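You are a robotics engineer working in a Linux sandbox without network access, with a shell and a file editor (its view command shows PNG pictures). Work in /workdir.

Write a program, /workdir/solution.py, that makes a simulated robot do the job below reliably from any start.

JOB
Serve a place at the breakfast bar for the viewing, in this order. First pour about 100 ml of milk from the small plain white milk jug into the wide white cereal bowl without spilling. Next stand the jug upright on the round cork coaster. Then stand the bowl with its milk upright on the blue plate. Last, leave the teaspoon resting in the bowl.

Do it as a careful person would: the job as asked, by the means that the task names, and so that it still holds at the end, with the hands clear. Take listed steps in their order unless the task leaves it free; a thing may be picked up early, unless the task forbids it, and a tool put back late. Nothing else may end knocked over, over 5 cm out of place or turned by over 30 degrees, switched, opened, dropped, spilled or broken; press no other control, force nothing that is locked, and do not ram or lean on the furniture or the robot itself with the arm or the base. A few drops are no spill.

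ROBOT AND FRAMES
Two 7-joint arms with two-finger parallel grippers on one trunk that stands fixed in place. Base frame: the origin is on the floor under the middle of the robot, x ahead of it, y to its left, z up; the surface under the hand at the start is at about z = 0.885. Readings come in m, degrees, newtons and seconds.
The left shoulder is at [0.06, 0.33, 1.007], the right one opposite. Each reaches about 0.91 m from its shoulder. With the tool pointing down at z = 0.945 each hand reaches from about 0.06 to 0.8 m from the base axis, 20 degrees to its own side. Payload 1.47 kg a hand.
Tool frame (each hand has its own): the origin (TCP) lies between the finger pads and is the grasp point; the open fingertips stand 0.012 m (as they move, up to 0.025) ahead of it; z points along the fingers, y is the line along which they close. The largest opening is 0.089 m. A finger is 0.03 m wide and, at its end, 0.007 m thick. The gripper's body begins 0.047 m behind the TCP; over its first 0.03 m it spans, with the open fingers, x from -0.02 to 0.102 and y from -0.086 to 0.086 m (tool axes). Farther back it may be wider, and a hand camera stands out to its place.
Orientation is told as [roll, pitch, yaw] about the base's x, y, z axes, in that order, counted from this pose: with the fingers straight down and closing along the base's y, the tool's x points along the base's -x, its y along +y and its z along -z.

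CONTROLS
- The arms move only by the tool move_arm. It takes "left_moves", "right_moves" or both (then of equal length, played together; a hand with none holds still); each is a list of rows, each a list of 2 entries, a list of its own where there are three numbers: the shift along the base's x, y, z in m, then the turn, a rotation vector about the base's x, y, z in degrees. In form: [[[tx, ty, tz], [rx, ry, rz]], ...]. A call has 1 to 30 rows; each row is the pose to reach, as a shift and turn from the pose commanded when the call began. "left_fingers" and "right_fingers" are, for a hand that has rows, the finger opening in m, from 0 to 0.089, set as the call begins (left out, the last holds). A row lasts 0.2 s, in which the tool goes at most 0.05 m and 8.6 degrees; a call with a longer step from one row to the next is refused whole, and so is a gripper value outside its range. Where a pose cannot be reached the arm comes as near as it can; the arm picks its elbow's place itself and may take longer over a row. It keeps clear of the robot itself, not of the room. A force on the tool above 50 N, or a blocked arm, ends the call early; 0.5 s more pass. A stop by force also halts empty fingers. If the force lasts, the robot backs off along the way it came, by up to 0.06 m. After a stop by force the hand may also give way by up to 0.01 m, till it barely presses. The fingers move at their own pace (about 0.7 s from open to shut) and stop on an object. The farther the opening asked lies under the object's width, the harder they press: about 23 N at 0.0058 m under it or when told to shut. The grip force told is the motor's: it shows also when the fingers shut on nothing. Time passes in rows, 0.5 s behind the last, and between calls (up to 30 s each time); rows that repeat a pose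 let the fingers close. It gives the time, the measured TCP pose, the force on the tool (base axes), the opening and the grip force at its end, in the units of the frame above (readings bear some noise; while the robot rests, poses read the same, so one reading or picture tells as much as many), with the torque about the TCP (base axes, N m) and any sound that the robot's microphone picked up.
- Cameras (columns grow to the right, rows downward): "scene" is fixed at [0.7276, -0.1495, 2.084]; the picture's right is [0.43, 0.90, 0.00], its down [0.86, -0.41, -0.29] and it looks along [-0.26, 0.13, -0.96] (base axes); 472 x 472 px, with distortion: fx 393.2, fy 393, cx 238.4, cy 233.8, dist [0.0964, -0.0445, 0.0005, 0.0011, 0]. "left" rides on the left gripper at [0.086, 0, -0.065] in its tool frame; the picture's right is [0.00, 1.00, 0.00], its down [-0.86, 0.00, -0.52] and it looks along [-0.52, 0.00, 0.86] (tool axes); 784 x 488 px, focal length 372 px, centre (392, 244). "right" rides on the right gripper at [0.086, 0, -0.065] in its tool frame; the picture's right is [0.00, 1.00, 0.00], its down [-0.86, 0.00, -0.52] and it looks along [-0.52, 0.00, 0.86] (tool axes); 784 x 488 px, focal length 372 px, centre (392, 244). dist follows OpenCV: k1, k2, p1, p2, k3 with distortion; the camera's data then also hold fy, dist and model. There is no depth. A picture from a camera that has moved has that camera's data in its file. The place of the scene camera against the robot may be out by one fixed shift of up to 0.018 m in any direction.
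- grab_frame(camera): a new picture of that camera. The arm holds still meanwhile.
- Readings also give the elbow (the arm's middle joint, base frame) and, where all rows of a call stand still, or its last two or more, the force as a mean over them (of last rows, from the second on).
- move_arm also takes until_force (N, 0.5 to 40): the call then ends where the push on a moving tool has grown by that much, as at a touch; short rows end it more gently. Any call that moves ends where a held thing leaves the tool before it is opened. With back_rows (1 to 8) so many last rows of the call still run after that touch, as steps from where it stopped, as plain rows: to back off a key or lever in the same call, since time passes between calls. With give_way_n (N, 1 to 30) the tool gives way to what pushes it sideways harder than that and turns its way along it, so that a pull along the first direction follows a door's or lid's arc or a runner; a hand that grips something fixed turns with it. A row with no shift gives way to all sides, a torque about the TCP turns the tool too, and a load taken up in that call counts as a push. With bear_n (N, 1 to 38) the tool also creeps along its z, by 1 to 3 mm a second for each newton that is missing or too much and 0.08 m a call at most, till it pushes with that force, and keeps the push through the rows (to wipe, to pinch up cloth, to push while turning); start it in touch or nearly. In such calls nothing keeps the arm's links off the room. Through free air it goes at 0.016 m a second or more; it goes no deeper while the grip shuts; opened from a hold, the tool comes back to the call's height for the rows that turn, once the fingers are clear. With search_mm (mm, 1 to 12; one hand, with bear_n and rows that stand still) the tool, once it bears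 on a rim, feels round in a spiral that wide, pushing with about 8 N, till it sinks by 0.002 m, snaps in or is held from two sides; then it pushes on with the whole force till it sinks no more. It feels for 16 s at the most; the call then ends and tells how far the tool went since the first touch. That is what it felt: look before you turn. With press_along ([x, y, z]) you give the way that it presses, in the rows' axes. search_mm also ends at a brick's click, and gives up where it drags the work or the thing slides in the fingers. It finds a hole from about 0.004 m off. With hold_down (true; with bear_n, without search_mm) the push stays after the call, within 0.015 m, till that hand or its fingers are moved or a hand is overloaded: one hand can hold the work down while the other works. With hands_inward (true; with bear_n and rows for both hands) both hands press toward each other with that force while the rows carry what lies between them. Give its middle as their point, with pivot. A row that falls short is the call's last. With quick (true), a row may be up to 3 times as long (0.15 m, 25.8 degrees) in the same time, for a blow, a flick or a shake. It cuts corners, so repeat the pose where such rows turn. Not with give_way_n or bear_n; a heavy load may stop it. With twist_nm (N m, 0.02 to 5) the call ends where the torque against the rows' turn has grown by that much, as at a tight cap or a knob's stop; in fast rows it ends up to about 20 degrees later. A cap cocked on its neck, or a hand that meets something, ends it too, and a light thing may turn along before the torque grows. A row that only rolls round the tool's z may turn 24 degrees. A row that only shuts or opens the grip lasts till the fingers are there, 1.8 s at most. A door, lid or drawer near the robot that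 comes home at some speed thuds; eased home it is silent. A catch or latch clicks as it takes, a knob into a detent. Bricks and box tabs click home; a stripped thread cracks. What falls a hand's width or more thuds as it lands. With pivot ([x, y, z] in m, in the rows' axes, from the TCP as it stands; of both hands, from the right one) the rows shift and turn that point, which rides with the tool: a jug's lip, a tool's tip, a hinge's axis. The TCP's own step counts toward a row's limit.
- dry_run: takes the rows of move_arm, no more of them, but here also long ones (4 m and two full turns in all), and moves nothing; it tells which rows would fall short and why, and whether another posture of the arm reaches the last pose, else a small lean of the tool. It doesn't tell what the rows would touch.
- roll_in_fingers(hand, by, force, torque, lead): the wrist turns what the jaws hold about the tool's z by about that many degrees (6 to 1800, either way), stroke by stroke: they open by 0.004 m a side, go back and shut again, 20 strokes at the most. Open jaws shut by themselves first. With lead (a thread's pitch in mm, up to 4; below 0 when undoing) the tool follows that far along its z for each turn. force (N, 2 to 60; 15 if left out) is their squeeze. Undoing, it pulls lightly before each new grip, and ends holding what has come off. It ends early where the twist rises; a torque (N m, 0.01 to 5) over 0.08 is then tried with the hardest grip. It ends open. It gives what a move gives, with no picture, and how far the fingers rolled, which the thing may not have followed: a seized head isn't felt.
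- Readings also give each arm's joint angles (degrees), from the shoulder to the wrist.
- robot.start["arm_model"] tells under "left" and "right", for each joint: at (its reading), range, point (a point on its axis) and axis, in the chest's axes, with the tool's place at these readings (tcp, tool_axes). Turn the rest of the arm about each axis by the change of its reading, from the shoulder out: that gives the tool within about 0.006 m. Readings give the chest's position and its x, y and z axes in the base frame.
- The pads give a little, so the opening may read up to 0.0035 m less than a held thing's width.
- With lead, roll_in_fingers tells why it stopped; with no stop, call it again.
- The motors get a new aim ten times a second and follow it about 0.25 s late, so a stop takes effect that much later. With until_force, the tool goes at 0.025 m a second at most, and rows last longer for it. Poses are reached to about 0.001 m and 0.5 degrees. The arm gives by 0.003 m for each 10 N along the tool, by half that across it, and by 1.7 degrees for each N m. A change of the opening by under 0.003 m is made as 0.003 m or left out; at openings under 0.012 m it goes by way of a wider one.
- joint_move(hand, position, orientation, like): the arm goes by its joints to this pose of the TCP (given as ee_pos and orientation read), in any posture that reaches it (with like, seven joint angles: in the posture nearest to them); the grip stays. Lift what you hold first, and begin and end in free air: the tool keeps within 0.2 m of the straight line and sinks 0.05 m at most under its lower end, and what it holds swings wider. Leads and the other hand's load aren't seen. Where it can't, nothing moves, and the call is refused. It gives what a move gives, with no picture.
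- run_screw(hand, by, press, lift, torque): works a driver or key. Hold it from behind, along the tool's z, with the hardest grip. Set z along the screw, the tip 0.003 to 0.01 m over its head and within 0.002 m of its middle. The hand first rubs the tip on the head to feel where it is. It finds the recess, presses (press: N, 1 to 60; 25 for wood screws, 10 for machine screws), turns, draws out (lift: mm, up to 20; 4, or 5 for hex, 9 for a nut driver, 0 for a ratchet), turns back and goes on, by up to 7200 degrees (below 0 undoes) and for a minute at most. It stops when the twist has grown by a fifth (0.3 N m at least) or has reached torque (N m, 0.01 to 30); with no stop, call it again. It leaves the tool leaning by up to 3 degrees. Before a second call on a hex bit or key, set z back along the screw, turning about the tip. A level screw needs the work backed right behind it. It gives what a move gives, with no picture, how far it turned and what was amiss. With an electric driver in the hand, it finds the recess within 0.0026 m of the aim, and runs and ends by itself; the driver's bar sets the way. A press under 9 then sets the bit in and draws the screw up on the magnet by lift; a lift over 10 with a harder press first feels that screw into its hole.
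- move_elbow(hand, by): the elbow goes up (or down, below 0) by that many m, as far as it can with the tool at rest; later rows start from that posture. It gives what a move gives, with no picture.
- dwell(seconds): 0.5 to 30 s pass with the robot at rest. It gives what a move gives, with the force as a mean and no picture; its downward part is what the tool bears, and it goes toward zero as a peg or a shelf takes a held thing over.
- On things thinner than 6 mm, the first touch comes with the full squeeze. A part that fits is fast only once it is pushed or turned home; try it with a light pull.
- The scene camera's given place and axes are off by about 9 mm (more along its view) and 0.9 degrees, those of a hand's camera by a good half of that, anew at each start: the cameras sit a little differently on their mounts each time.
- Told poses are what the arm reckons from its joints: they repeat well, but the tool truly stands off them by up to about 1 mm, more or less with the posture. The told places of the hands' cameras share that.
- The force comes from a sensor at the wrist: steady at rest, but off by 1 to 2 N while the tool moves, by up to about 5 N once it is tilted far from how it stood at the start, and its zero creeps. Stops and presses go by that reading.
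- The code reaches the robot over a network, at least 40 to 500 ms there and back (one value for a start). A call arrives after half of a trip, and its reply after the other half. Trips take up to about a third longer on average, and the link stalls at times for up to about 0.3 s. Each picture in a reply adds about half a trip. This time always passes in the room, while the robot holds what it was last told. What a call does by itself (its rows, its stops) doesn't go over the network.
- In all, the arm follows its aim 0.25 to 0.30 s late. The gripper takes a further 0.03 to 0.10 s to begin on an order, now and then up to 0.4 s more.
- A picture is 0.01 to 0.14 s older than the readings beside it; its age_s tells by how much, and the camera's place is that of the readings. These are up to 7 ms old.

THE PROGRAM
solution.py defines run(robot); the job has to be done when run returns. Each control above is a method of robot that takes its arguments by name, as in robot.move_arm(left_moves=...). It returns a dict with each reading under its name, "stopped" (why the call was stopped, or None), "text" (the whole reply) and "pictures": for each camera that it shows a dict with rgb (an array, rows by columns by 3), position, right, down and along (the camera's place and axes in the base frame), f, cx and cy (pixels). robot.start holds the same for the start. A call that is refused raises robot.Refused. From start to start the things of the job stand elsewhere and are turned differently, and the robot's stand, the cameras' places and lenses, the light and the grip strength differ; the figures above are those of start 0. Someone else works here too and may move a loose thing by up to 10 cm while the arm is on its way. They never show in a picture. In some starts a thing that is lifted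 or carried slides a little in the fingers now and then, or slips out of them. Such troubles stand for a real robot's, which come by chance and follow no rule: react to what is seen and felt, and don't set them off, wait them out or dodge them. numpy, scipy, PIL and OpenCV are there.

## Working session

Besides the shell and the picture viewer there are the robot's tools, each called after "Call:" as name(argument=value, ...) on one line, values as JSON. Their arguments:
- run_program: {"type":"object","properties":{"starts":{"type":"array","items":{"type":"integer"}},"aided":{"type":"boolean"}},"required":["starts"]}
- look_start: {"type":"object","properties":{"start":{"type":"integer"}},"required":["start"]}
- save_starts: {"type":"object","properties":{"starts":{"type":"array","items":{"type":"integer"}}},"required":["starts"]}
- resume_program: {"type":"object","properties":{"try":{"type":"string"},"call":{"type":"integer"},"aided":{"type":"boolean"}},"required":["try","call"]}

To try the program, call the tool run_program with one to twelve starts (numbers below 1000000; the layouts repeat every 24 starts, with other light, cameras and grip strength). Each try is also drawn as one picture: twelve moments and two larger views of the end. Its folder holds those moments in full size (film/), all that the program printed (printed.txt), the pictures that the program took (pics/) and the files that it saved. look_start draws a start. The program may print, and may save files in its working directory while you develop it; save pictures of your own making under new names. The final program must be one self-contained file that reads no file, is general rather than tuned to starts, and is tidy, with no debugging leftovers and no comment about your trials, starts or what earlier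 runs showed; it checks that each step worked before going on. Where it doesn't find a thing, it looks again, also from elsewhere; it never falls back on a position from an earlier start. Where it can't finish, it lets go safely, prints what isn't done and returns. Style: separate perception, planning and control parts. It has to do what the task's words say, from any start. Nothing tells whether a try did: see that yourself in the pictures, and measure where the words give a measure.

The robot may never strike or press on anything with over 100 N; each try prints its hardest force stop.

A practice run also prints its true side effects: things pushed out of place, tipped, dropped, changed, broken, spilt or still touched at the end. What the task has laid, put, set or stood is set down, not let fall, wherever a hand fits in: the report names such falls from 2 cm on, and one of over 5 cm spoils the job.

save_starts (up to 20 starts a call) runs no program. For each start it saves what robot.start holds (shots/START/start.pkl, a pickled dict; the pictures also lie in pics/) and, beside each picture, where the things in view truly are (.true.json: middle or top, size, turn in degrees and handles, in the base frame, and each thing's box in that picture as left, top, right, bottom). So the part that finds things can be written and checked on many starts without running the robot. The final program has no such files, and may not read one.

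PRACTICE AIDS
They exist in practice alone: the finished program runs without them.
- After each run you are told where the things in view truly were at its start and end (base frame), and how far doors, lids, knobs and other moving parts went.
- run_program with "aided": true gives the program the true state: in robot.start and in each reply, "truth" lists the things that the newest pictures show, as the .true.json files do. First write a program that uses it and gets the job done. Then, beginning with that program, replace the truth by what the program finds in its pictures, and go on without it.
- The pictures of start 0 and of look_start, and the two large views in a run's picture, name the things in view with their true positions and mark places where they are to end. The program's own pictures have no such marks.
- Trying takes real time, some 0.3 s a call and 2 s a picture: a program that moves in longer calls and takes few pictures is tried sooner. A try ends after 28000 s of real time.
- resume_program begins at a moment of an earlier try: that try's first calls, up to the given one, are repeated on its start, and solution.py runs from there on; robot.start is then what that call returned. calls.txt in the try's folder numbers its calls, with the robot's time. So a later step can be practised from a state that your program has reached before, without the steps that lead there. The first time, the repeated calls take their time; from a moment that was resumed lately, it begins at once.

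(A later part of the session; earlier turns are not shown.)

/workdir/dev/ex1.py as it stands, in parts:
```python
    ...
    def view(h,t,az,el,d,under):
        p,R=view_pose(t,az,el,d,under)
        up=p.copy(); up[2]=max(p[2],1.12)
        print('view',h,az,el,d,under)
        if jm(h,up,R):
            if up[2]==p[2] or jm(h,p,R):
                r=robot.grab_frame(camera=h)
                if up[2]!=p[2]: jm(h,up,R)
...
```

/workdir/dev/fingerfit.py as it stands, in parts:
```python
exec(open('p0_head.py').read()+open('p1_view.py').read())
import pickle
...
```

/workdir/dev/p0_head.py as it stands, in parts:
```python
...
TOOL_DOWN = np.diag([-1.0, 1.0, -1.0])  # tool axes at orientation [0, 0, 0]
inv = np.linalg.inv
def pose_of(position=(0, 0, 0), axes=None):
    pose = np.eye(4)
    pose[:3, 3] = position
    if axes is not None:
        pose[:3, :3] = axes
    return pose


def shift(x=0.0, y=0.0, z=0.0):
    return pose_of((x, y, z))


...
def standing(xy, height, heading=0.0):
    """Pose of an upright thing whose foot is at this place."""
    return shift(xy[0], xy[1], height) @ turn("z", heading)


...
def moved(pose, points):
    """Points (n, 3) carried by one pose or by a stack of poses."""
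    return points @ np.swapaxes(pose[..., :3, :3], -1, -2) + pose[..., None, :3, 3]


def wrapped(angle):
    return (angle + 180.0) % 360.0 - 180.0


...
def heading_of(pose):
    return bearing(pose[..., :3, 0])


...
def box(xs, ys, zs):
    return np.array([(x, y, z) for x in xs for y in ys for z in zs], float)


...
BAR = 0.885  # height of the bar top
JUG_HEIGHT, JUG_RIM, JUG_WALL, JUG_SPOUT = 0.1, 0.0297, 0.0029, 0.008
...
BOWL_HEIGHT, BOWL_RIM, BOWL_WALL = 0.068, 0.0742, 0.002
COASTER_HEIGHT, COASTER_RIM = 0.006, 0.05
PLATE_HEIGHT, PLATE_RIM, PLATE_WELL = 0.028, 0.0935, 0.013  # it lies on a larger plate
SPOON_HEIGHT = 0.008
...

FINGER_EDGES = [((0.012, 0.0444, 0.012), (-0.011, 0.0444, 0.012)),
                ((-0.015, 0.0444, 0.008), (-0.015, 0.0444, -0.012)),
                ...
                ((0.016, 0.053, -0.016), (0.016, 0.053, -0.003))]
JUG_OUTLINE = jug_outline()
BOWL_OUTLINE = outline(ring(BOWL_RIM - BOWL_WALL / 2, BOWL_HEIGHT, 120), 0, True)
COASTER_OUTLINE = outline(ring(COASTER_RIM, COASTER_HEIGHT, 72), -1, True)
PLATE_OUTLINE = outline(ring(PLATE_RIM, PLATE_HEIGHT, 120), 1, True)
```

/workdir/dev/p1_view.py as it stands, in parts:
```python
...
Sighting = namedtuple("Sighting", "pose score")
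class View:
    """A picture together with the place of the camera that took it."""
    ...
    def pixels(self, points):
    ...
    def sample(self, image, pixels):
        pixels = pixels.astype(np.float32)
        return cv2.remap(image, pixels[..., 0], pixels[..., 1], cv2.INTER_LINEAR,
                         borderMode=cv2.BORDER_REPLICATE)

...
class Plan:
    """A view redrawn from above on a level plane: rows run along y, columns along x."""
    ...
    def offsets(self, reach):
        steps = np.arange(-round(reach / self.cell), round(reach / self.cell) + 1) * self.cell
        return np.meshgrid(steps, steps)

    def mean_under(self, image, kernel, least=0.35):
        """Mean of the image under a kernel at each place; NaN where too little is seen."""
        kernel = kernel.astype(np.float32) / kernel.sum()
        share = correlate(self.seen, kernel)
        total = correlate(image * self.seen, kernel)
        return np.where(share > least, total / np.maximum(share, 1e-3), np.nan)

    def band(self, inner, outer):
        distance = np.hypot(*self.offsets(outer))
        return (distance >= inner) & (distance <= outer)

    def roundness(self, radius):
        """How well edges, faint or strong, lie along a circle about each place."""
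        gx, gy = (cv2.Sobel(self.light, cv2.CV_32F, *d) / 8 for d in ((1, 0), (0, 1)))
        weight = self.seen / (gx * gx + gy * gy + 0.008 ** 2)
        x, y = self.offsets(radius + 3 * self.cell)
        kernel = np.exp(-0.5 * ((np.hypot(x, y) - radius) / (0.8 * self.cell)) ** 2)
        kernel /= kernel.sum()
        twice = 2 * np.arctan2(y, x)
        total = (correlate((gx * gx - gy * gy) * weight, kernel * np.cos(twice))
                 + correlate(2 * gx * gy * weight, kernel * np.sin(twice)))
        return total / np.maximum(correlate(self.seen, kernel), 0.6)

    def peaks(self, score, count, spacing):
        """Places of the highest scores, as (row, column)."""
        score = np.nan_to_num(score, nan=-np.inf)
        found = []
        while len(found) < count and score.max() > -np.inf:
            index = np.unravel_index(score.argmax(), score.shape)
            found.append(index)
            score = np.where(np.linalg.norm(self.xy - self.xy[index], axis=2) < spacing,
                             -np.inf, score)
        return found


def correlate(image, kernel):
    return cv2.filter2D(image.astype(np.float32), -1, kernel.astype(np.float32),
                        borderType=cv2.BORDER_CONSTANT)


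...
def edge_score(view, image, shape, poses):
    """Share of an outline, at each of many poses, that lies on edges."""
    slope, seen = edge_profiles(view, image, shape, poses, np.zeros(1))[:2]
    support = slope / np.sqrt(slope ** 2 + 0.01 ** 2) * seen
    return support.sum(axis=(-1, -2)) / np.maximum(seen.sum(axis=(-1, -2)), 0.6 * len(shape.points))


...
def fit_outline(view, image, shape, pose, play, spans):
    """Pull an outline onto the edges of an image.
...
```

```bash
cd /workdir/dev; python3 - <<'E'
import re,numpy as np
E=np.array([[[0.00875, 0.04549, 0.01263], [-0.01425, 0.04559, 0.01266]], [[-0.01802, 0.04608, 0.00874], [-0.01811, 0.04609, -0.01126]], [[0.01276, 0.05153, 0.01267], [0.01275, 0.04853, 0.01266]], [[0.01274, 0.05308, 0.00268], [0.01274, 0.05301, 0.01068]], [[0.01278, 0.05429, -0.01531], [0.01278, 0.05429, -0.006]]])
c=np.array([0.0863,0,-0.0641]); E=c+(E-c)/1.025
print(np.round(E,4).tolist())
s=open('p0_head.py').read()
a=s.index('FINGER_EDGES = ['); b=s.index('JUG_OUTLINE =')
s=s[:a]+'FINGER_EDGES = '+str(np.round(E,4).tolist())+'\n'+s[b:]
open('p0_head.py','w').write(s)
E
cat > p2_find.py <<'E'


def calibrate_camera(view, tool):
    """How the hand's camera truly sits, from where its open fingers show."""
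    local = inv(view.camera) @ tool
    shape = FINGER_OUTLINE._replace(points=moved(local, FINGER_OUTLINE.points),
                                    tangents=FINGER_OUTLINE.tangents @ local[:3, :3].T)
    side, depth = np.linspace(-0.011, 0.011, 23), np.linspace(-0.02, 0.02, 17)
    poses = view.camera @ np.array([shift(*step) for step in box(side, side, depth)])
    soft = cv2.GaussianBlur(view.light, (0, 0), 2.5) * 0.1
    start = poses[edge_score(view, soft, shape, poses).argmax()]
    fit = fit_outline(view, view.light, shape, start, [0.004] * 3 + [0.3] * 3, (8, 5, 3, 2, 2))
    return Sighting(inv(fit.pose) @ view.camera, fit.score)


def find_disc(view, centre, half, height, radius, shape, sign):
    """The cork coaster (sign 1: warm) or the blue plate (sign -1: cold)."""
    plan = Plan(view, centre, half + radius, height, 0.003)
    tint = np.clip(sign * plan.warmth / 0.4, 0, 1)
    score = (plan.mean_under(tint, plan.band(0, radius), 0.25)
             - plan.mean_under(tint, plan.band(radius + 0.004, radius + 0.02), 0.25))
    score *= correlate(plan.seen, plan.band(0, radius) / plan.band(0, radius).sum()) ** 0.3
    for index in plan.peaks(score, 1, radius):
        if score[index] > 0.3:
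            pose = standing(plan.xy[index], BAR)
            span = max(2.0, 0.008 / view.grain(pose[:3, 3]))
            image = view.warmth if sign > 0 else view.light
            fit = fit_outline(view, image, shape, pose, [0.01, 0.01, 0, 0, 0, 0], (span, span / 2, 2))
            return fit if fit.score > 0.4 else None
    return None


def find_coaster(view, centre, half):
    return find_disc(view, centre, half, BAR + COASTER_HEIGHT, COASTER_RIM, COASTER_OUTLINE, 1)


def find_plate(view, centre, half):
    return find_disc(view, centre, half, BAR + PLATE_HEIGHT, PLATE_RIM, PLATE_OUTLINE, -1)


def whiteness(plan, inner, outer):
    """Share of a ring about each place that is light and without colour."""
    white = (plan.light > -0.75) & (np.abs(plan.warmth - 0.05) < 0.22)
    return plan.mean_under(white, plan.band(inner, outer), 0.2)


def find_bowls(view, centre, half, foot=BAR, count=1):
    """The likeliest places of the bowl, best first."""
    grain = view.grain(np.array([centre[0], centre[1], foot + BOWL_HEIGHT]))
    plan = Plan(view, centre, half + BOWL_RIM, foot + BOWL_HEIGHT, np.clip(1.5 * grain, 0.0015, 0.003))
    score = plan.roundness(BOWL_RIM - BOWL_WALL) * whiteness(plan, 0, BOWL_RIM - 0.005) ** 3
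    found = []
    for index in plan.peaks(score, count + 2, 0.02):
        pose = standing(plan.xy[index], foot)
        span = max(2.0, 0.004 / grain)
        fit = fit_outline(view, view.light, BOWL_OUTLINE, pose, [0.005, 0.005, 0, 0, 0, 0],
                          (span, max(2.0, 0.002 / grain)))
        found.append(Sighting(fit.pose, fit.score * score[index]))
    return sorted(found, key=lambda s: -s.score)[:count]


def find_jugs(view, centre, half, foot=BAR, count=1):
    """The likeliest poses of the jug, best first."""
    grain = view.grain(np.array([centre[0], centre[1], foot + JUG_HEIGHT]))
    plan = Plan(view, centre, half + JUG_RIM, foot + JUG_HEIGHT, np.clip(1.5 * grain, 0.001, 0.002))
    score = plan.roundness(JUG_RIM - JUG_WALL / 2) * whiteness(plan, 0, JUG_RIM) ** 2
    near = np.array([-1, 0, 1]) * plan.cell
    trials = np.array([standing(xy, 0, heading) for xy in box(near, near, [0])
                       for heading in range(0, 360, 6)])
    found = []
    for index in plan.peaks(score, 2 * count + 4, 0.008):
        poses = standing(plan.xy[index], foot) @ trials
        pose = poses[edge_score(view, view.light, JUG_OUTLINE, poses).argmax()]
        fit = fit_outline(view, view.light, JUG_OUTLINE, pose, [0.003, 0.003, 0, 0, 0, 5],
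                          (max(1.5, 0.002 / grain), 1.5))
        found.append(Sighting(fit.pose, edge_score(view, view.light, JUG_OUTLINE, fit.pose[None])[0]))
    return sorted(found, key=lambda s: -s.score)[:count]


def spoon_distance(x, y):
    """Distance from the spoon's shape as seen from above; 0 within it."""
    head = (np.hypot((x - 0.046) / 0.023, y / 0.0145) - 1) * 0.0145
    stem = np.hypot(np.maximum(np.abs(x + 0.022) - 0.044, 0), y) - np.interp(x, (-0.06, 0.015), (0.004, 0.002))
    return np.maximum(np.minimum(head, stem), 0), head < 0


def find_spoons(view, centre, half, foot=BAR, count=1):
    """The likeliest poses of the spoon, best first."""
    grain = view.grain(np.array([centre[0], centre[1], foot]))
    plan = Plan(view, centre, half + 0.07, foot + SPOON_HEIGHT, 0.002)
    grey = np.clip(plan.light * 80 + 220, 0, 255).astype(np.uint8)
    odd = np.abs(grey.astype(np.float32) - cv2.medianBlur(grey, 31)) / 80
    odd = np.clip(odd / 0.35, 0, 1)
    x, y = plan.offsets(0.088)
    blur = max(0.003, 1.5 * grain)
    best, best_heading = np.full(odd.shape, -1.0), np.zeros(odd.shape)

    def match(heading):
        c, s = np.cos(np.radians(heading)), np.sin(np.radians(heading))
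        distance, head = spoon_distance(c * x + s * y, c * y - s * x)
        stem = plan.mean_under(odd, (distance == 0) & ~head, 0.5)
        around = plan.mean_under(odd, (distance > blur) & (distance < blur + 0.01), 0.5)
        return np.nan_to_num(np.sqrt(np.maximum(stem * plan.mean_under(odd, head, 0.5), 0)) - 1.5 * around, nan=-1)

    for heading in range(0, 360, 5):
        score = match(heading)
        best_heading[score > best] = heading
        best = np.maximum(best, score)
    return [Sighting(standing(plan.xy[index], foot, best_heading[index]), best[index])
            for index in plan.peaks(best, count, 0.05)]
E
echo 'FINGER_OUTLINE = finger_outline()' >> p0_head.py
cat > t_hand.py <<'E'
exec(open('p0_head.py').read()+open('p1_view.py').read()+open('p2_find.py').read())
import pickle,json,time,sys
np.set_printoptions(precision=4,suppress=True,linewidth=150)
def toolpose(d,h): return pose_of(d[h+'_ee_pos'],Rotation.from_euler('xyz',d[h+'_orientation'],degrees=True).as_matrix()@TOOL_DOWN)
def truth(s):
    T={}
    for c in ['left','right','scene']:
        for t in json.load(open(f'../shots/{s}/pics/000_{c}.true.json'))['things']:
            if 'size' in t: T[t['name']]=t
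    return T
if __name__=='__main__':
  err={0:[],1:[]}
  for s in range(40):
    d=pickle.load(open(f'../shots/{s}/start.pkl','rb')); T=truth(s)
    for h in('left','right'):
        t0=time.time(); c=calibrate_camera(View(d['pictures'][h]),toolpose(d,h)); o=f'{s} {h} {c.score:.2f} {c.pose[:3,3]*1000} {time.time()-t0:.2f}s'
        for k,corr in enumerate((np.eye(4),c.pose)):
            v=View(d['pictures'][h],corr)
            for n,f in (('side plate',find_plate),('coaster',find_coaster),('cereal bowl',lambda *a:find_bowls(*a)[0])):
                p=np.array(T[n]['centre']); px=v.pixels(p)
                if not(100<px[0]<684 and 60<px[1]<290): continue
                r=f(v,p[:2]+.02,0.12)
                if r is None: o+=f' {n} NONE'; continue
                e=(r.pose[:2,3]-p[:2])*1000; err[k].append(e)
                if k: o+=f' | {n} {e.round(1)} {r.score:.2f}'
        print(o)
  for k in err: print(np.median(err[k],0),np.median(np.abs(err[k]),0))
E
python3 t_hand.py
```

```text
[[[0.0106, 0.0444, 0.0108], [-0.0118, 0.0445, 0.0108]], [[-0.0155, 0.045, 0.007], [-0.0156, 0.045, -0.0125]], [[0.0146, 0.0503, 0.0108], [0.0145, 0.0473, 0.0108]], [[0.0145, 0.0518, 0.0011], [0.0145, 0.0517, 0.0089]], [[0.0146, 0.053, -0.0165], [0.0146, 0.053, -0.0074]]]
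0 left 0.90 [-2.1043  1.4098 -1.1835] 0.48s side plate NONE | side plate [-1.5 -1.3] 1.00
0 right 0.84 [-3.4416  2.8115 -3.7829] 0.33s side plate NONE | cereal bowl [ 2.7 -3. ] 0.54
1 left 0.87 [ 0.3541  5.287  -1.9172] 0.32s | side plate [-10.9   0. ] 0.71
1 right 0.90 [-1.8091 -0.1627 -0.0828] 0.31s | cereal bowl [-0.9  3.2] 0.60
2 left 0.79 [-4.4736 -7.402   3.7488] 0.31s | side plate [9.7 1. ] 0.41
2 right 0.90 [-1.4289  7.6341 -1.6499] 0.31s | side plate [ 4.8 -2.8] 0.59
3 left 0.96 [-1.2683 -4.9951  4.2495] 0.33s | side plate [-1.5  0.1] 0.52 | cereal bowl [-3.7  3. ] 0.70
3 right 0.81 [ 1.2951 -1.7347 10.2804] 0.31s | side plate [-4.1 -6.2] 0.75 | cereal bowl [-0.9 -1.1] 0.71
4 left 0.96 [-2.502   3.1525 -2.7385] 0.32s | cereal bowl [1.  2.1] 0.57
4 right 0.89 [-6.0198  1.2629 -3.4945] 0.31s
5 left 1.00 [-1.9954 -3.0117  3.3556] 0.31s | side plate [ 3.2 -0.1] 0.52
5 right 0.90 [2.2509 0.4576 0.0142] 0.31s | side plate [-6.4 -1.7] 0.67 | cereal bowl [-2.6  1.6] 0.63
6 left 0.94 [  0.8202   0.7309 -10.9218] 0.33s | side plate [-7.8  0.9] 0.78
6 right 0.92 [-1.1353 -3.2483  2.5277] 0.34s | side plate [ 0.4 -1.7] 0.56 | cereal bowl [-1.   0.2] 0.83
7 left 0.90 [ 3.6957 -0.6531 -7.2171] 0.31s | side plate [1.7 0.3] 0.53
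7 right 1.00 [ 1.5966 -1.6425  9.6728] 0.36s
8 left 0.90 [-1.5391  2.5387 -1.1437] 0.34s
8 right 0.89 [ 2.8001 -3.9452  9.6546] 0.31s | side plate [ 2.5 -3.8] 0.57 | cereal bowl [ 0.3 -1.1] 0.73
9 left 0.90 [-2.2404 -2.3485  5.8649] 0.32s
9 right 0.88 [-5.8905 -4.941  -1.123 ] 0.33s | cereal bowl [-0.2  0.5] 0.82
10 left 0.94 [-3.2983 -5.7749  8.8972] 0.31s | side plate [-3.3 -1. ] 0.55
10 right 1.00 [ 0.808  -0.0775 -6.3978] 0.38s | side plate [-0.1  0.6] 0.49 | cereal bowl [-0.9  2.2] 0.76
11 left 0.80 [ -1.3163  -9.201  -10.6812] 0.29s | side plate [1.  0.9] 0.57
11 right 0.78 [ 3.4638 -3.1863 13.4718] 0.31s side plate NONE | side plate [ 2.4 -5.9] 0.68 | cereal bowl [-0.3 -0.2] 0.77
12 left 1.00 [-1.0194 -1.9284 -0.0194] 0.30s | cereal bowl [1.  2.1] 0.67
12 right 1.00 [  0.7584  -3.4475 -15.0715] 0.30s | cereal bowl [-3.  -0.8] 0.74
13 left 0.90 [-2.3795  7.951  -4.4329] 0.32s | side plate [2.2 1.8] 0.76
13 right 1.00 [  0.774    4.2053 -11.8799] 0.30s | side plate [ 2.2 -9.1] 0.75 | cereal bowl [ 0.7 -2.9] 0.64
14 left 0.71 [ 3.4209  0.612  10.1267] 0.27s
14 right 0.86 [-0.4184 -6.9943 -9.2553] 0.28s | side plate [ 0.4 -0.9] 0.42
15 left 0.88 [-2.7157 -0.3933 -7.1339] 0.29s | side plate [-1.5 -3.6] 0.85
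15 right 1.00 [-0.4173 -5.1678  6.7248] 0.30s | cereal bowl [ 0.5 -1.1] 0.83
16 left 0.81 [0.7754 0.3718 5.4733] 0.34s
16 right 0.92 [ 1.3759  3.458  -5.0228] 0.30s side plate NONE | side plate [ 0.4 -8.5] 0.78 | cereal bowl [ 1.1 -1.7] 0.76
17 left 0.70 [-6.4671  1.0583 -3.6142] 0.29s | side plate [-2.2 -0.2] 0.69
17 right 0.80 [-4.4516  2.2579 -9.6182] 0.29s | side plate [ 0.7 -5.7] 0.67 | cereal bowl [-0.  -1.1] 0.74
18 left 0.90 [ 1.7444  2.7338 -4.1522] 0.30s | side plate [-2.5  3.8] 0.90
18 right 1.01 [ 0.6537 -3.3374  3.4268] 0.28s | side plate [-0.2 -6.4] 0.64
19 left 0.98 [-2.5551 -0.7744  4.4476] 0.35s
19 right 0.88 [0.5747 0.8517 1.1771] 0.28s | side plate [  3.1 -11.3] 0.72 | cereal bowl [ 1.2 -2.1] 0.67
20 left 1.00 [-1.2407  0.3467 -1.5668] 0.30s
20 right 1.00 [ -1.0788  -2.6862 -12.0434] 0.29s | side plate [-2.1 -1.9] 0.47
21 left 0.89 [ 2.4385 -2.2204  4.3985] 0.28s
21 right 0.80 [1.5985 6.7931 0.3823] 0.29s
22 left 0.70 [-1.9986  5.1591  5.9958] 0.30s
22 right 0.81 [-11.5917   4.4596  -5.0113] 0.29s | side plate [ 0.3 -5.9] 0.51 | cereal bowl [-0.7 -1.3] 0.49
23 left 0.90 [1.384  1.1919 2.5523] 0.29s | cereal bowl [-1.2  2.8] 0.58
23 right 1.00 [ 0.8075 -3.3307  4.3577] 0.28s | cereal bowl [ 0.9 -1.2] 0.71
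24 left 0.75 [-3.4215  1.8474  7.3435] 0.29s | side plate [-4.2  1.5] 0.84
24 right 0.90 [ 3.3388 -3.4297  6.2854] 0.36s | side plate [0.6 2. ] 0.72
25 left 0.80 [0.1225 1.8548 1.9987] 0.28s | side plate [-10.8   0.4] 0.67
25 right 0.80 [-4.7196 -1.449  -3.4861] 0.28s | cereal bowl [ 0.  -0.8] 0.70
26 left 0.90 [-2.6976 -0.6922  4.2334] 0.29s side plate NONE
26 right 0.90 [ 3.602  -2.3406 -0.4026] 0.28s | side plate [-4.2 -5.6] 0.72
27 left 0.91 [ 4.1196 -2.0461  0.3068] 0.28s | side plate [-6.3  4. ] 0.69 | cereal bowl [-1.6  5.1] 0.72
27 right 1.00 [-1.8536 -1.9946 -4.2113] 0.32s | side plate [ 1.4 -4.6] 0.50
28 left 0.90 [3.9735 3.393  4.3414] 0.28s | cereal bowl [ 2.1 -0.2] 0.51
28 right 0.99 [ 2.0881 -0.4915  0.4999] 0.31s
29 left 0.89 [ 4.5861 -2.5178  9.8348] 0.26s | side plate [0.4 1.4] 0.54
29 right 1.00 [ 2.1353  3.9008 -5.1536] 0.28s | side plate [-7.2 -4.9] 0.81 | cereal bowl [-3.8 -0.1] 0.70
30 left 1.00 [-0.4354  0.6089 -6.4887] 0.29s | side plate [-8.1  3.1] 0.86
30 right 1.00 [-0.0385 -3.205  -7.4305] 0.32s | side plate [-5.3 -9. ] 0.76 | cereal bowl [-2.3 -0.7] 0.79
31 left 1.00 [-0.8092 -3.7249 -6.1947] 0.28s
31 right 0.98 [-2.7218 -1.1    -5.3864] 0.28s
32 left 1.00 [ -0.1697   2.2502 -11.1957] 0.29s | side plate [-0.4  4.1] 0.63
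32 right 0.89 [-1.7587 -1.4158  7.0284] 0.28s | side plate [ 0.5 -0.3] 0.64 | cereal bowl [-0.2  0.7] 0.65
33 left 0.90 [5.0672 2.7424 2.8632] 0.26s
33 right 0.95 [-2.041   5.9953 -4.61  ] 0.31s | side plate [ 1.5 -5.6] 0.69 | cereal bowl [ 0.3 -1.2] 0.82
34 left 0.92 [-1.4876 -1.8325  2.5408] 0.28s | side plate [-5.3 -0.2] 0.72
34 right 0.81 [ 4.9866  1.9733 -6.4597] 0.29s | side plate [-0.1  1.2] 0.70 | cereal bowl [-0.7  2.4] 0.81
35 left 1.00 [-1.9282  3.6837 -4.8843] 0.30s
35 right 0.90 [ 3.8004 -0.0093  4.8578] 0.28s | side plate [ 2.6 -6.5] 0.60 | cereal bowl [-0.1 -0.4] 0.75
36 left 0.92 [ 0.519  -1.8359  4.1568] 0.28s | side plate [2.7 0.1] 0.43 | cereal bowl [1.3 1.3] 0.68
36 right 0.82 [ 7.0657 -3.0619 -7.7628] 0.37s | cereal bowl [0.3 1. ] 0.76
37 left 1.00 [ 2.3803 -0.0442 -6.0473] 0.29s side plate NONE side plate NONE
37 right 0.80 [1.9689 1.3205 8.7313] 0.29s | cereal bowl [0.4 1.7] 0.66
38 left 0.74 [-3.9523  3.7184  8.9388] 0.29s
38 right 0.90 [  4.664   -2.3644 -10.0433] 0.28s
39 left 0.91 [ 3.5526 -1.4414  4.9166] 0.29s | side plate [-1.9 -3.5] 1.00 | cereal bowl [-2.4 -1.6] 0.68
39 right 1.00 [ 2.461  -0.1125  1.3756] 0.32s | cereal bowl [1.6 0.6] 0.81
[-0.7759 -0.2658] [2.7854 3.5647]
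[-0.1167 -0.319 ] [1.5029 1.6045]<string>:347: RuntimeWarning: invalid value encountered in power
```

```bash
cd /workdir/dev; cat > t_pl.py <<'E'
from t_hand import *
from PIL import Image
rows=[]
for s,h in [(1,'left'),(19,'right'),(37,'left'),(25,'left'),(30,'right')]:
    d=pickle.load(open(f'../shots/{s}/start.pkl','rb')); T=truth(s)
    c=calibrate_camera(View(d['pictures'][h]),toolpose(d,h)); v=View(d['pictures'][h],c.pose)
    p=Plan(v,T['side plate']['centre'],0.15,0.913,0.0009)
    rgb=v.sample(d['pictures'][h]['rgb'],v.pixels(np.dstack([p.xy,np.full(p.xy.shape[:2],0.913)])))
    w=np.dstack([np.clip(128+p.warmth*250,0,255).astype(np.uint8)]*3)
    n=w.shape[0]//2
    for im in (w,rgb):
        for a in range(0,360,15): cv2.circle(im,(int(n+.0935/.0009*np.cos(np.radians(a))),int(n+.0935/.0009*np.sin(np.radians(a)))),1,(255,0,0),-1)
    rows.append(np.vstack([rgb,w]))
Image.fromarray(np.hstack(rows)).save('../pics/r.png')
E
python3 t_pl.py
```

```text
(no output)
```

View /workdir/pics/r.png

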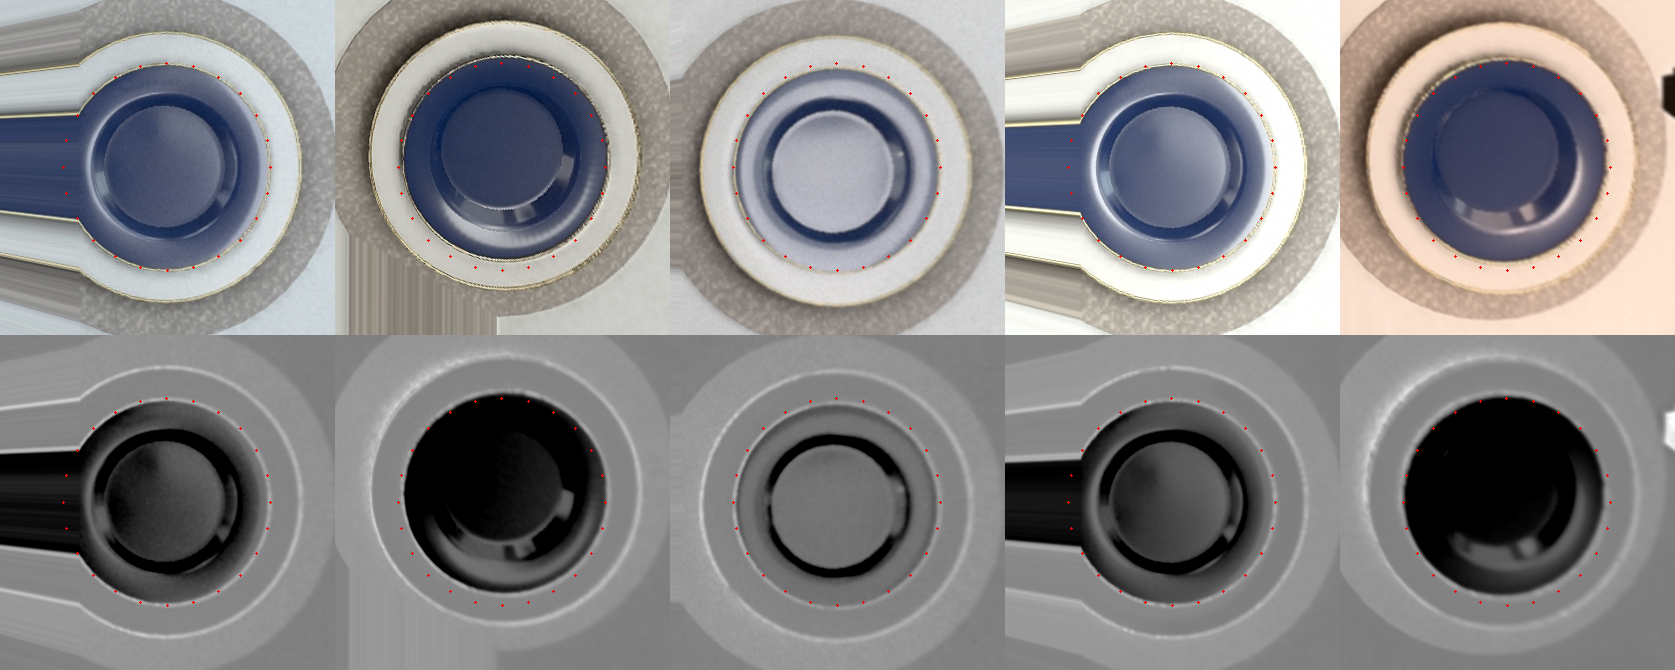

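```bash
cd /workdir/dev; python3 - <<'E'
s=open('p1_view.py').read()
a=s.index('    def roundness('); b=s.index('    def peaks(')
s=s[:a]+'''    def roundness(self, image, radius, sign=0):
        """How well edges, faint or strong, lie along a circle about each place.

        With a sign, only edges count where the image rises (1) or falls (-1) outward.
        """
        gx, gy = (cv2.Sobel(image, cv2.CV_32F, *d) / 8 for d in ((1, 0), (0, 1)))
        size = np.sqrt(gx * gx + gy * gy + 0.008 ** 2)
        gx, gy = gx * self.seen / size, gy * self.seen / size
        x, y = self.offsets(radius + 3 * self.cell)
        kernel = np.exp(-0.5 * ((np.hypot(x, y) - radius) / (0.8 * self.cell)) ** 2)
        kernel /= kernel.sum()
        angle = np.arctan2(y, x)
        if sign:
            gx, gy = sign * gx, sign * gy
        else:
            gx, gy, angle = gx * gx - gy * gy, 2 * gx * gy, 2 * angle
        total = correlate(gx, kernel * np.cos(angle)) + correlate(gy, kernel * np.sin(angle))
        return total / np.maximum(correlate(self.seen, kernel), 0.6)

'''+s[b:]
open('p1_view.py','w').write(s)
s=open('p2_find.py').read()
a=s.index('def find_disc('); b=s.index('def whiteness(')
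s=s[:a]+'''def find_disc(view, centre, half, shape, tinted):
    """A round thing that differs in colour from what lies about it, or None."""
    radius, height, sign = np.hypot(*shape.points[0, :2]), BAR + shape.points[0, 2], shape.signs[0]
    plan = Plan(view, centre, half + radius, height, 0.002)
    score = (plan.roundness(plan.warmth, radius, sign)
             * plan.mean_under(tinted(plan.warmth), plan.band(0, radius - 0.003), 0.2) ** 2)
    for index in plan.peaks(score, 1, radius):
        pose = standing(plan.xy[index], BAR)
        span = max(2.0, 0.004 / view.grain(pose[:3, 3]))
        fit = fit_outline(view, view.warmth, shape, pose, [0.005, 0.005, 0, 0, 0, 0], (span, max(2.0, span / 2)))
        if score[index] > 0.15 and fit.score > 0.6:
            return Sighting(fit.pose, score[index])
    return None


def find_coaster(view, centre, half):
    return find_disc(view, centre, half, COASTER_OUTLINE, lambda warmth: warmth > 0.35)


def find_plate(view, centre, half):
    return find_disc(view, centre, half, PLATE_OUTLINE, lambda warmth: warmth < -0.03)


'''+s[b:]
s=s.replace('plan.roundness(BOWL','plan.roundness(plan.light, BOWL').replace('plan.roundness(JUG','plan.roundness(plan.light, JUG')
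open('p2_find.py','w').write(s)
s=open('p0_head.py').read()
s=s.replace('0.028, 0.0935, 0.013','0.0225, 0.0922, 0.013')
open('p0_head.py','w').write(s)
E
python3 t_hand.py | grep -o -E "side plate (NONE|[^|]*)|^\[.*" | tr '\n' ';'
cat > t_scene.py <<'E'
from t_hand import *
def jugtrue(t):
    h=t['yaw']+180; return standing(t['centre'],BAR,h)@shift(0.016)
for s in range(40):
    d=pickle.load(open(f'../shots/{s}/start.pkl','rb')); T=truth(s); v=View(d['pictures']['scene'])
    t0=time.time(); o=f'{s:2d}'
    C=(0.58,0.1); H=0.62
    e=lambda r,p:f'{np.linalg.norm(r.pose[:2,3]-np.array(p)[:2])*1000:3.0f}({r.score:.2f})'
    for n,f in(('side plate',find_plate),('coaster',find_coaster)):
        r=f(v,C,H); o+=' |'+n[:4]+' '+(e(r,T[n]['centre']) if r else 'NONE')
    o+=' |bowl '+' '.join(e(r,T['cereal bowl']['centre']) for r in find_bowls(v,C,H,count=2))
    J=jugtrue(T['milk jug'])
    o+=' |jug '+' '.join(e(r,J[:2,3])+f'{wrapped(heading_of(r.pose)-heading_of(J)):4.0f}' for r in find_jugs(v,C,H,count=3))
    o+=' |spoon '+' '.join(e(r,T['teaspoon']['centre'])+f"{wrapped(heading_of(r.pose)-T['teaspoon']['yaw']):4.0f}" for r in find_spoons(v,C,H,count=2))
    print(o,f'{time.time()-t0:.1f}s')
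E
python3 t_scene.py
```

```text
side plate [ 1.6 -1.4] 0.87;side plate [ 5.4 -0.9] 0.97 ;side plate [0.3 0. ] 0.90;side plate NONE ;side plate [2.5 1.5] 0.90;side plate NONE ;side plate [5.7 2.4] 0.97;side plate [-1.4  0.1] 0.90 ;side plate [ 1.5 -0.5] 0.91 ;side plate NONE ;side plate [ 4.3 -0.4] 0.95;side plate [-0.4  2. ] 0.93 ;side plate NONE ;side plate [-0.8  0.6] 0.88;side plate [1.7 0.2] 0.98 ;side plate NONE ;side plate [3.5 0.6] 0.96;side plate NONE ;side plate [ 2.6 -0.9] 0.77 ;side plate NONE ;side plate [ 0.9 -0.8] 0.80;side plate NONE ;side plate [0.1 2.4] 0.93 ;side plate [ 1.  -1.6] 0.90;side plate NONE ;side plate [ 2.5 -2. ] 0.81 ;side plate NONE ;side plate [ 2.9 -0. ] 0.83;side plate NONE ;side plate [ 3.5 -3.1] 0.86 ;side plate [0.2 2.2] 0.95;side plate NONE ;side plate [ 2.8 -1. ] 0.86;side plate NONE ;side plate [ 4.5 -4. ] 0.85 ;side plate [ 0.3 -0. ] 0.92;side plate NONE ;side plate [ 0.8 -1.1] 0.83 ;side plate NONE ;side plate [1.  2.6] 0.85;side plate [ 2.6 -0.1] 0.97;side plate [ 4.8 -4. ] 0.90 ;side plate NONE ;side plate [-0.8  1.4] 0.95;side plate NONE ;side plate [3.6 0.6] 0.94 ;side plate NONE ;side plate [-0.3  0.3] 0.86;side plate NONE ;side plate [2.1 6.2] 0.98;side plate [0.6 0.5] 0.91;side plate [1.7 1.7] 0.89;side plate [-0.6  0.8] 0.59;side plate [1.7 1.2] 0.86 ;side plate NONE ;side plate [ 2.4 -1.9] 0.87;side plate NONE ;side plate [ 2.6 -1.3] 0.91;side plate NONE ;side plate [-0.1  0.6] 0.92 ;side plate NONE ;side plate [-0.7  1.2] 0.84;side plate NONE ;side plate [ 1.6 -0.9] 0.94 ;side plate NONE ;side plate [4.  2.5] 0.87;side plate [0.9 1.5] 0.94 ;side plate NONE ;side plate [ 2.4 -0.7] 0.56 ;side plate NONE ;side plate [0.5 0.6] 0.90;side plate [0.9 4.9] 0.98 ;side plate [ 3.  -0.9] 0.92 ;side plate [ 4.4 -0.6] 0.96 ;side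 plate NONE ;side plate [1.4 2.3] 0.84;side plate [ 1.8 -1.9] 0.85 ;[ 0.8426 -0.0592] [2.4192 3.3886];[0.8547 0.0106] [1.2422 1.1933]; 0 |side NONE |coas  35(0.97) |bowl  38(0.65) 896(0.47) |jug  37(0.96)  -0  36(0.96)  -0  37(0.96)   1 |spoon  31(0.82)  -1 852(0.57) 114 9.0s
 1 |side NONE |coas  13(0.87) |bowl  12(0.59) 530(0.35) |jug  11(0.98)  -2  12(0.98)  -3  11(0.97)  -1 |spoon   6(0.55)   0 553(0.51) -75 9.7s
 2 |side  18(0.99) |coas  16(0.99) |bowl  18(0.72)  18(0.42) |jug  15(0.94)  -2  15(0.94)  -1 360(0.86)  89 |spoon  14(0.75)  -1 855(0.51)-106 9.2s
 3 |side   5(0.99) |coas   5(0.99) |bowl   6(0.80) 591(0.36) |jug   5(0.97)   7 363(0.91) 169 529(0.89)  59 |spoon 353(0.55)  55 330(0.54) 145 10.0s
 4 |side NONE |coas  34(0.92) |bowl  34(0.69) 894(0.32) |jug  29(0.97)  13  28(0.97)  11  28(0.97)  10 |spoon 488(0.73)-100  29(0.62)   0 9.9s
 5 |side   6(1.00) |coas   7(0.99) |bowl   9(0.70)  10(0.33) |jug   8(0.94)   1 475(0.92)  83 298(0.89)  85 |spoon   6(0.67)   2 242(0.54)  17 10.0s
 6 |side NONE |coas NONE |bowl  60(0.50) 100(0.49) |jug 489(0.93) 153 337(0.92)  87 491(0.92) 152 |spoon  54(0.83)   0 395(0.61)  25 8.7s
 7 |side NONE |coas  30(0.90) |bowl  29(0.80)  36(0.29) |jug 317(0.96)-153  40(0.96)-177 175(0.94) -57 |spoon  39(0.71)   0 302(0.53)  50 11.9s
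 8 |side  12(0.99) |coas   9(0.99) |bowl  11(0.61)  36(0.45) |jug  14(0.92)  -0 463(0.89) -32 454(0.87) 155 |spoon   4(0.64)   1 540(0.56) -99 9.7s
 9 |side NONE |coas  28(1.00) |bowl  29(0.60)  65(0.42) |jug  29(0.94)   1  28(0.89)   0 370(0.87) -30 |spoon 600(0.58) -63 669(0.56) -68 11.5s
10 |side  25(0.99) |coas  25(0.99) |bowl  22(0.57) 463(0.48) |jug  23(0.94)  -1 784(0.69)-132  46(0.47)  15 |spoon  22(0.70)  -3 223(0.55)-123 9.2s
11 |side NONE |coas NONE |bowl  35(0.68)  21(0.27) |jug  26(0.94)   1 1013(0.92)-151  23(0.92)  -9 |spoon  26(0.78)   2 240(0.54)  32 8.4s
12 |side  17(1.00) |coas  19(1.00) |bowl  12(0.78) 528(0.40) |jug 440(0.97) -82 261(0.93) -52 429(0.91)  89 |spoon  19(0.81)   2 486(0.62) 117 8.3s
13 |side NONE |coas  12(0.99) |bowl  16(0.78)  53(0.35) |jug   9(0.95)   0 342(0.92) -28 506(0.89)  62 |spoon   4(0.63)   1 267(0.49)  91 8.3s
14 |side NONE |coas  17(0.96) |bowl  16(0.63) 854(0.41) |jug  16(0.95)   1 369(0.85) -73 649(0.83)  34 |spoon  22(0.77)   2 819(0.62) 137 8.3s
15 |side NONE |coas  12(0.99) |bowl  19(0.49)  58(0.36) |jug  13(0.97)  10 371(0.94) 124 361(0.88)-125 |spoon  17(0.81)  -1 871(0.71)  54 8.5s
16 |side  16(0.99) |coas  10(1.00) |bowl  14(0.66)  46(0.36) |jug  11(0.92)  -1 267(0.87) 138 432(0.83)  30 |spoon  15(0.78)  -2 382(0.55) -27 9.3s
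17 |side  35(0.95) |coas  34(0.99) |bowl  30(0.53) 489(0.28) |jug  32(0.93)   1 302(0.89)  99 306(0.86)  69 |spoon  32(0.66)   1 183(0.47) -84 9.2s
18 |side   9(1.00) |coas  10(1.00) |bowl   8(0.70)  10(0.27) |jug  12(0.94)  10  12(0.94)  12 1084(0.89)  25 |spoon  17(0.64)   0 839(0.59)-160 9.5s
19 |side NONE |coas NONE |bowl  32(0.56) 901(0.32) |jug 564(0.92) 162  35(0.92)  -0 813(0.81)  66 |spoon  26(0.71)   2 427(0.54) 127 9.1s
20 |side  18(0.95) |coas  18(0.99) |bowl  18(0.79)  50(0.38) |jug  20(0.98)  12  23(0.93)-166 251(0.92)-176 |spoon  22(0.64)  -1 360(0.48) -71 8.7s
21 |side  22(0.99) |coas  16(0.97) |bowl  21(0.45)  54(0.40) |jug  17(0.96)  15  17(0.95)  13  16(0.93)  10 |spoon 257(0.59) -34 294(0.56)  -4 9.5s
22 |side NONE |coas   6(0.98) |bowl  14(0.52)  54(0.31) |jug   2(0.96)   1   1(0.95)   1 286(0.93) 177 |spoon  11(0.74)  -2 986(0.56) 123 9.1s
23 |side NONE |coas  39(0.98) |bowl  34(0.40) 677(0.30) |jug  37(0.93) 135  38(0.91)-145  36(0.89) 146 |spoon 574(0.71) -58 507(0.57) 167 8.6s
24 |side NONE |coas  11(0.99) |bowl  16(0.49) 320(0.30) |jug  13(0.98)  -7 720(0.94) -89 718(0.88) -73 |spoon 725(0.64)  49 539(0.48)  69 8.6s
25 |side  21(0.57) |coas  13(0.98) |bowl  17(0.53)  32(0.36) |jug 442(0.95)  73  10(0.93)   0 593(0.90)  52 |spoon 186(0.70)-150  19(0.58)   0 8.4s
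26 |side NONE |coas  14(0.99) |bowl  12(0.77)  15(0.38) |jug 630(0.92) 115 164(0.92)   7 334(0.90)   4 |spoon 309(0.65)-161  14(0.64)  -1 9.3s
27 |side  16(0.98) |coas  22(0.99) |bowl  23(0.64)  38(0.39) |jug  20(0.94)   1  19(0.94)  21 535(0.93)  65 |spoon  10(0.59)   0 518(0.54) -75 8.6s
28 |side  17(1.00) |coas  10(0.97) |bowl  13(0.72)  30(0.26) |jug   3(0.95)  10   2(0.91) 127 363(0.91)-158 |spoon  20(0.59)   0 100(0.54)  40 8.7s
29 |side  35(1.00) |coas  37(0.96) |bowl  34(0.66) 821(0.35) |jug  31(0.90)   1 545(0.86) -29 337(0.85)  18 |spoon  37(0.67)  -2 186(0.65)-177 8.6s
30 |side NONE |coas  27(0.98) |bowl  30(0.77)  71(0.32) |jug 450(0.95) 169 455(0.91)  92  23(0.89)   8 |spoon  20(0.81)   0 350(0.64) 110 9.0s
31 |side NONE |coas  23(0.97) |bowl  31(0.47) 442(0.41) |jug 354(0.93)-125 355(0.93)-107 202(0.93) 173 |spoon  13(0.78)   0 517(0.60)  95 9.0s
32 |side NONE |coas  22(0.97) |bowl  23(0.39) 358(0.29) |jug  18(0.99)  11  20(0.98)   0  19(0.98)  -0 |spoon 522(0.60)-104  25(0.60)   1 9.5s
33 |side  17(0.99) |coas  10(0.99) |bowl  23(0.43)  46(0.34) |jug  16(0.96)  -0  15(0.96)  -0  52(0.91) 127 |spoon 582(0.55) -63 217(0.54) -63 8.7s
34 |side  21(1.00) |coas  27(1.00) |bowl  27(0.63)  48(0.35) |jug  31(0.97)   0  31(0.92)-108 503(0.87)-161 |spoon  19(0.62)   2 423(0.55)  32 9.5s
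35 |side NONE |coas NONE |bowl   7(0.72)  33(0.30) |jug 539(0.96)-163  14(0.96)   9 537(0.95)-161 |spoon   9(0.67)   2 665(0.54) 157 9.6s
36 |side  17(1.00) |coas   9(1.00) |bowl  18(0.65) 593(0.43) |jug  11(0.92)   3 280(0.89)-155 275(0.78) -57 |spoon  17(0.78)   2 275(0.47)-103 9.3s
37 |side  10(0.87) |coas   5(1.00) |bowl   6(0.62)  39(0.30) |jug   9(0.94)   0 340(0.90) -23 341(0.88)  48 |spoon  15(0.62)   1 465(0.51) 171 9.4s
38 |side  29(0.99) |coas  35(0.99) |bowl  37(0.56)  56(0.35) |jug 383(0.94) -31  30(0.93) -11 246(0.92) -35 |spoon  21(0.67)   2 486(0.49)-133 9.6s
39 |side  21(0.99) |coas  26(0.99) |bowl  29(0.46)  64(0.35) |jug  22(0.95)   0 391(0.86) 147 375(0.81)-135 |spoon 1194(0.51) -76 347(0.50)   9 9.8s
```

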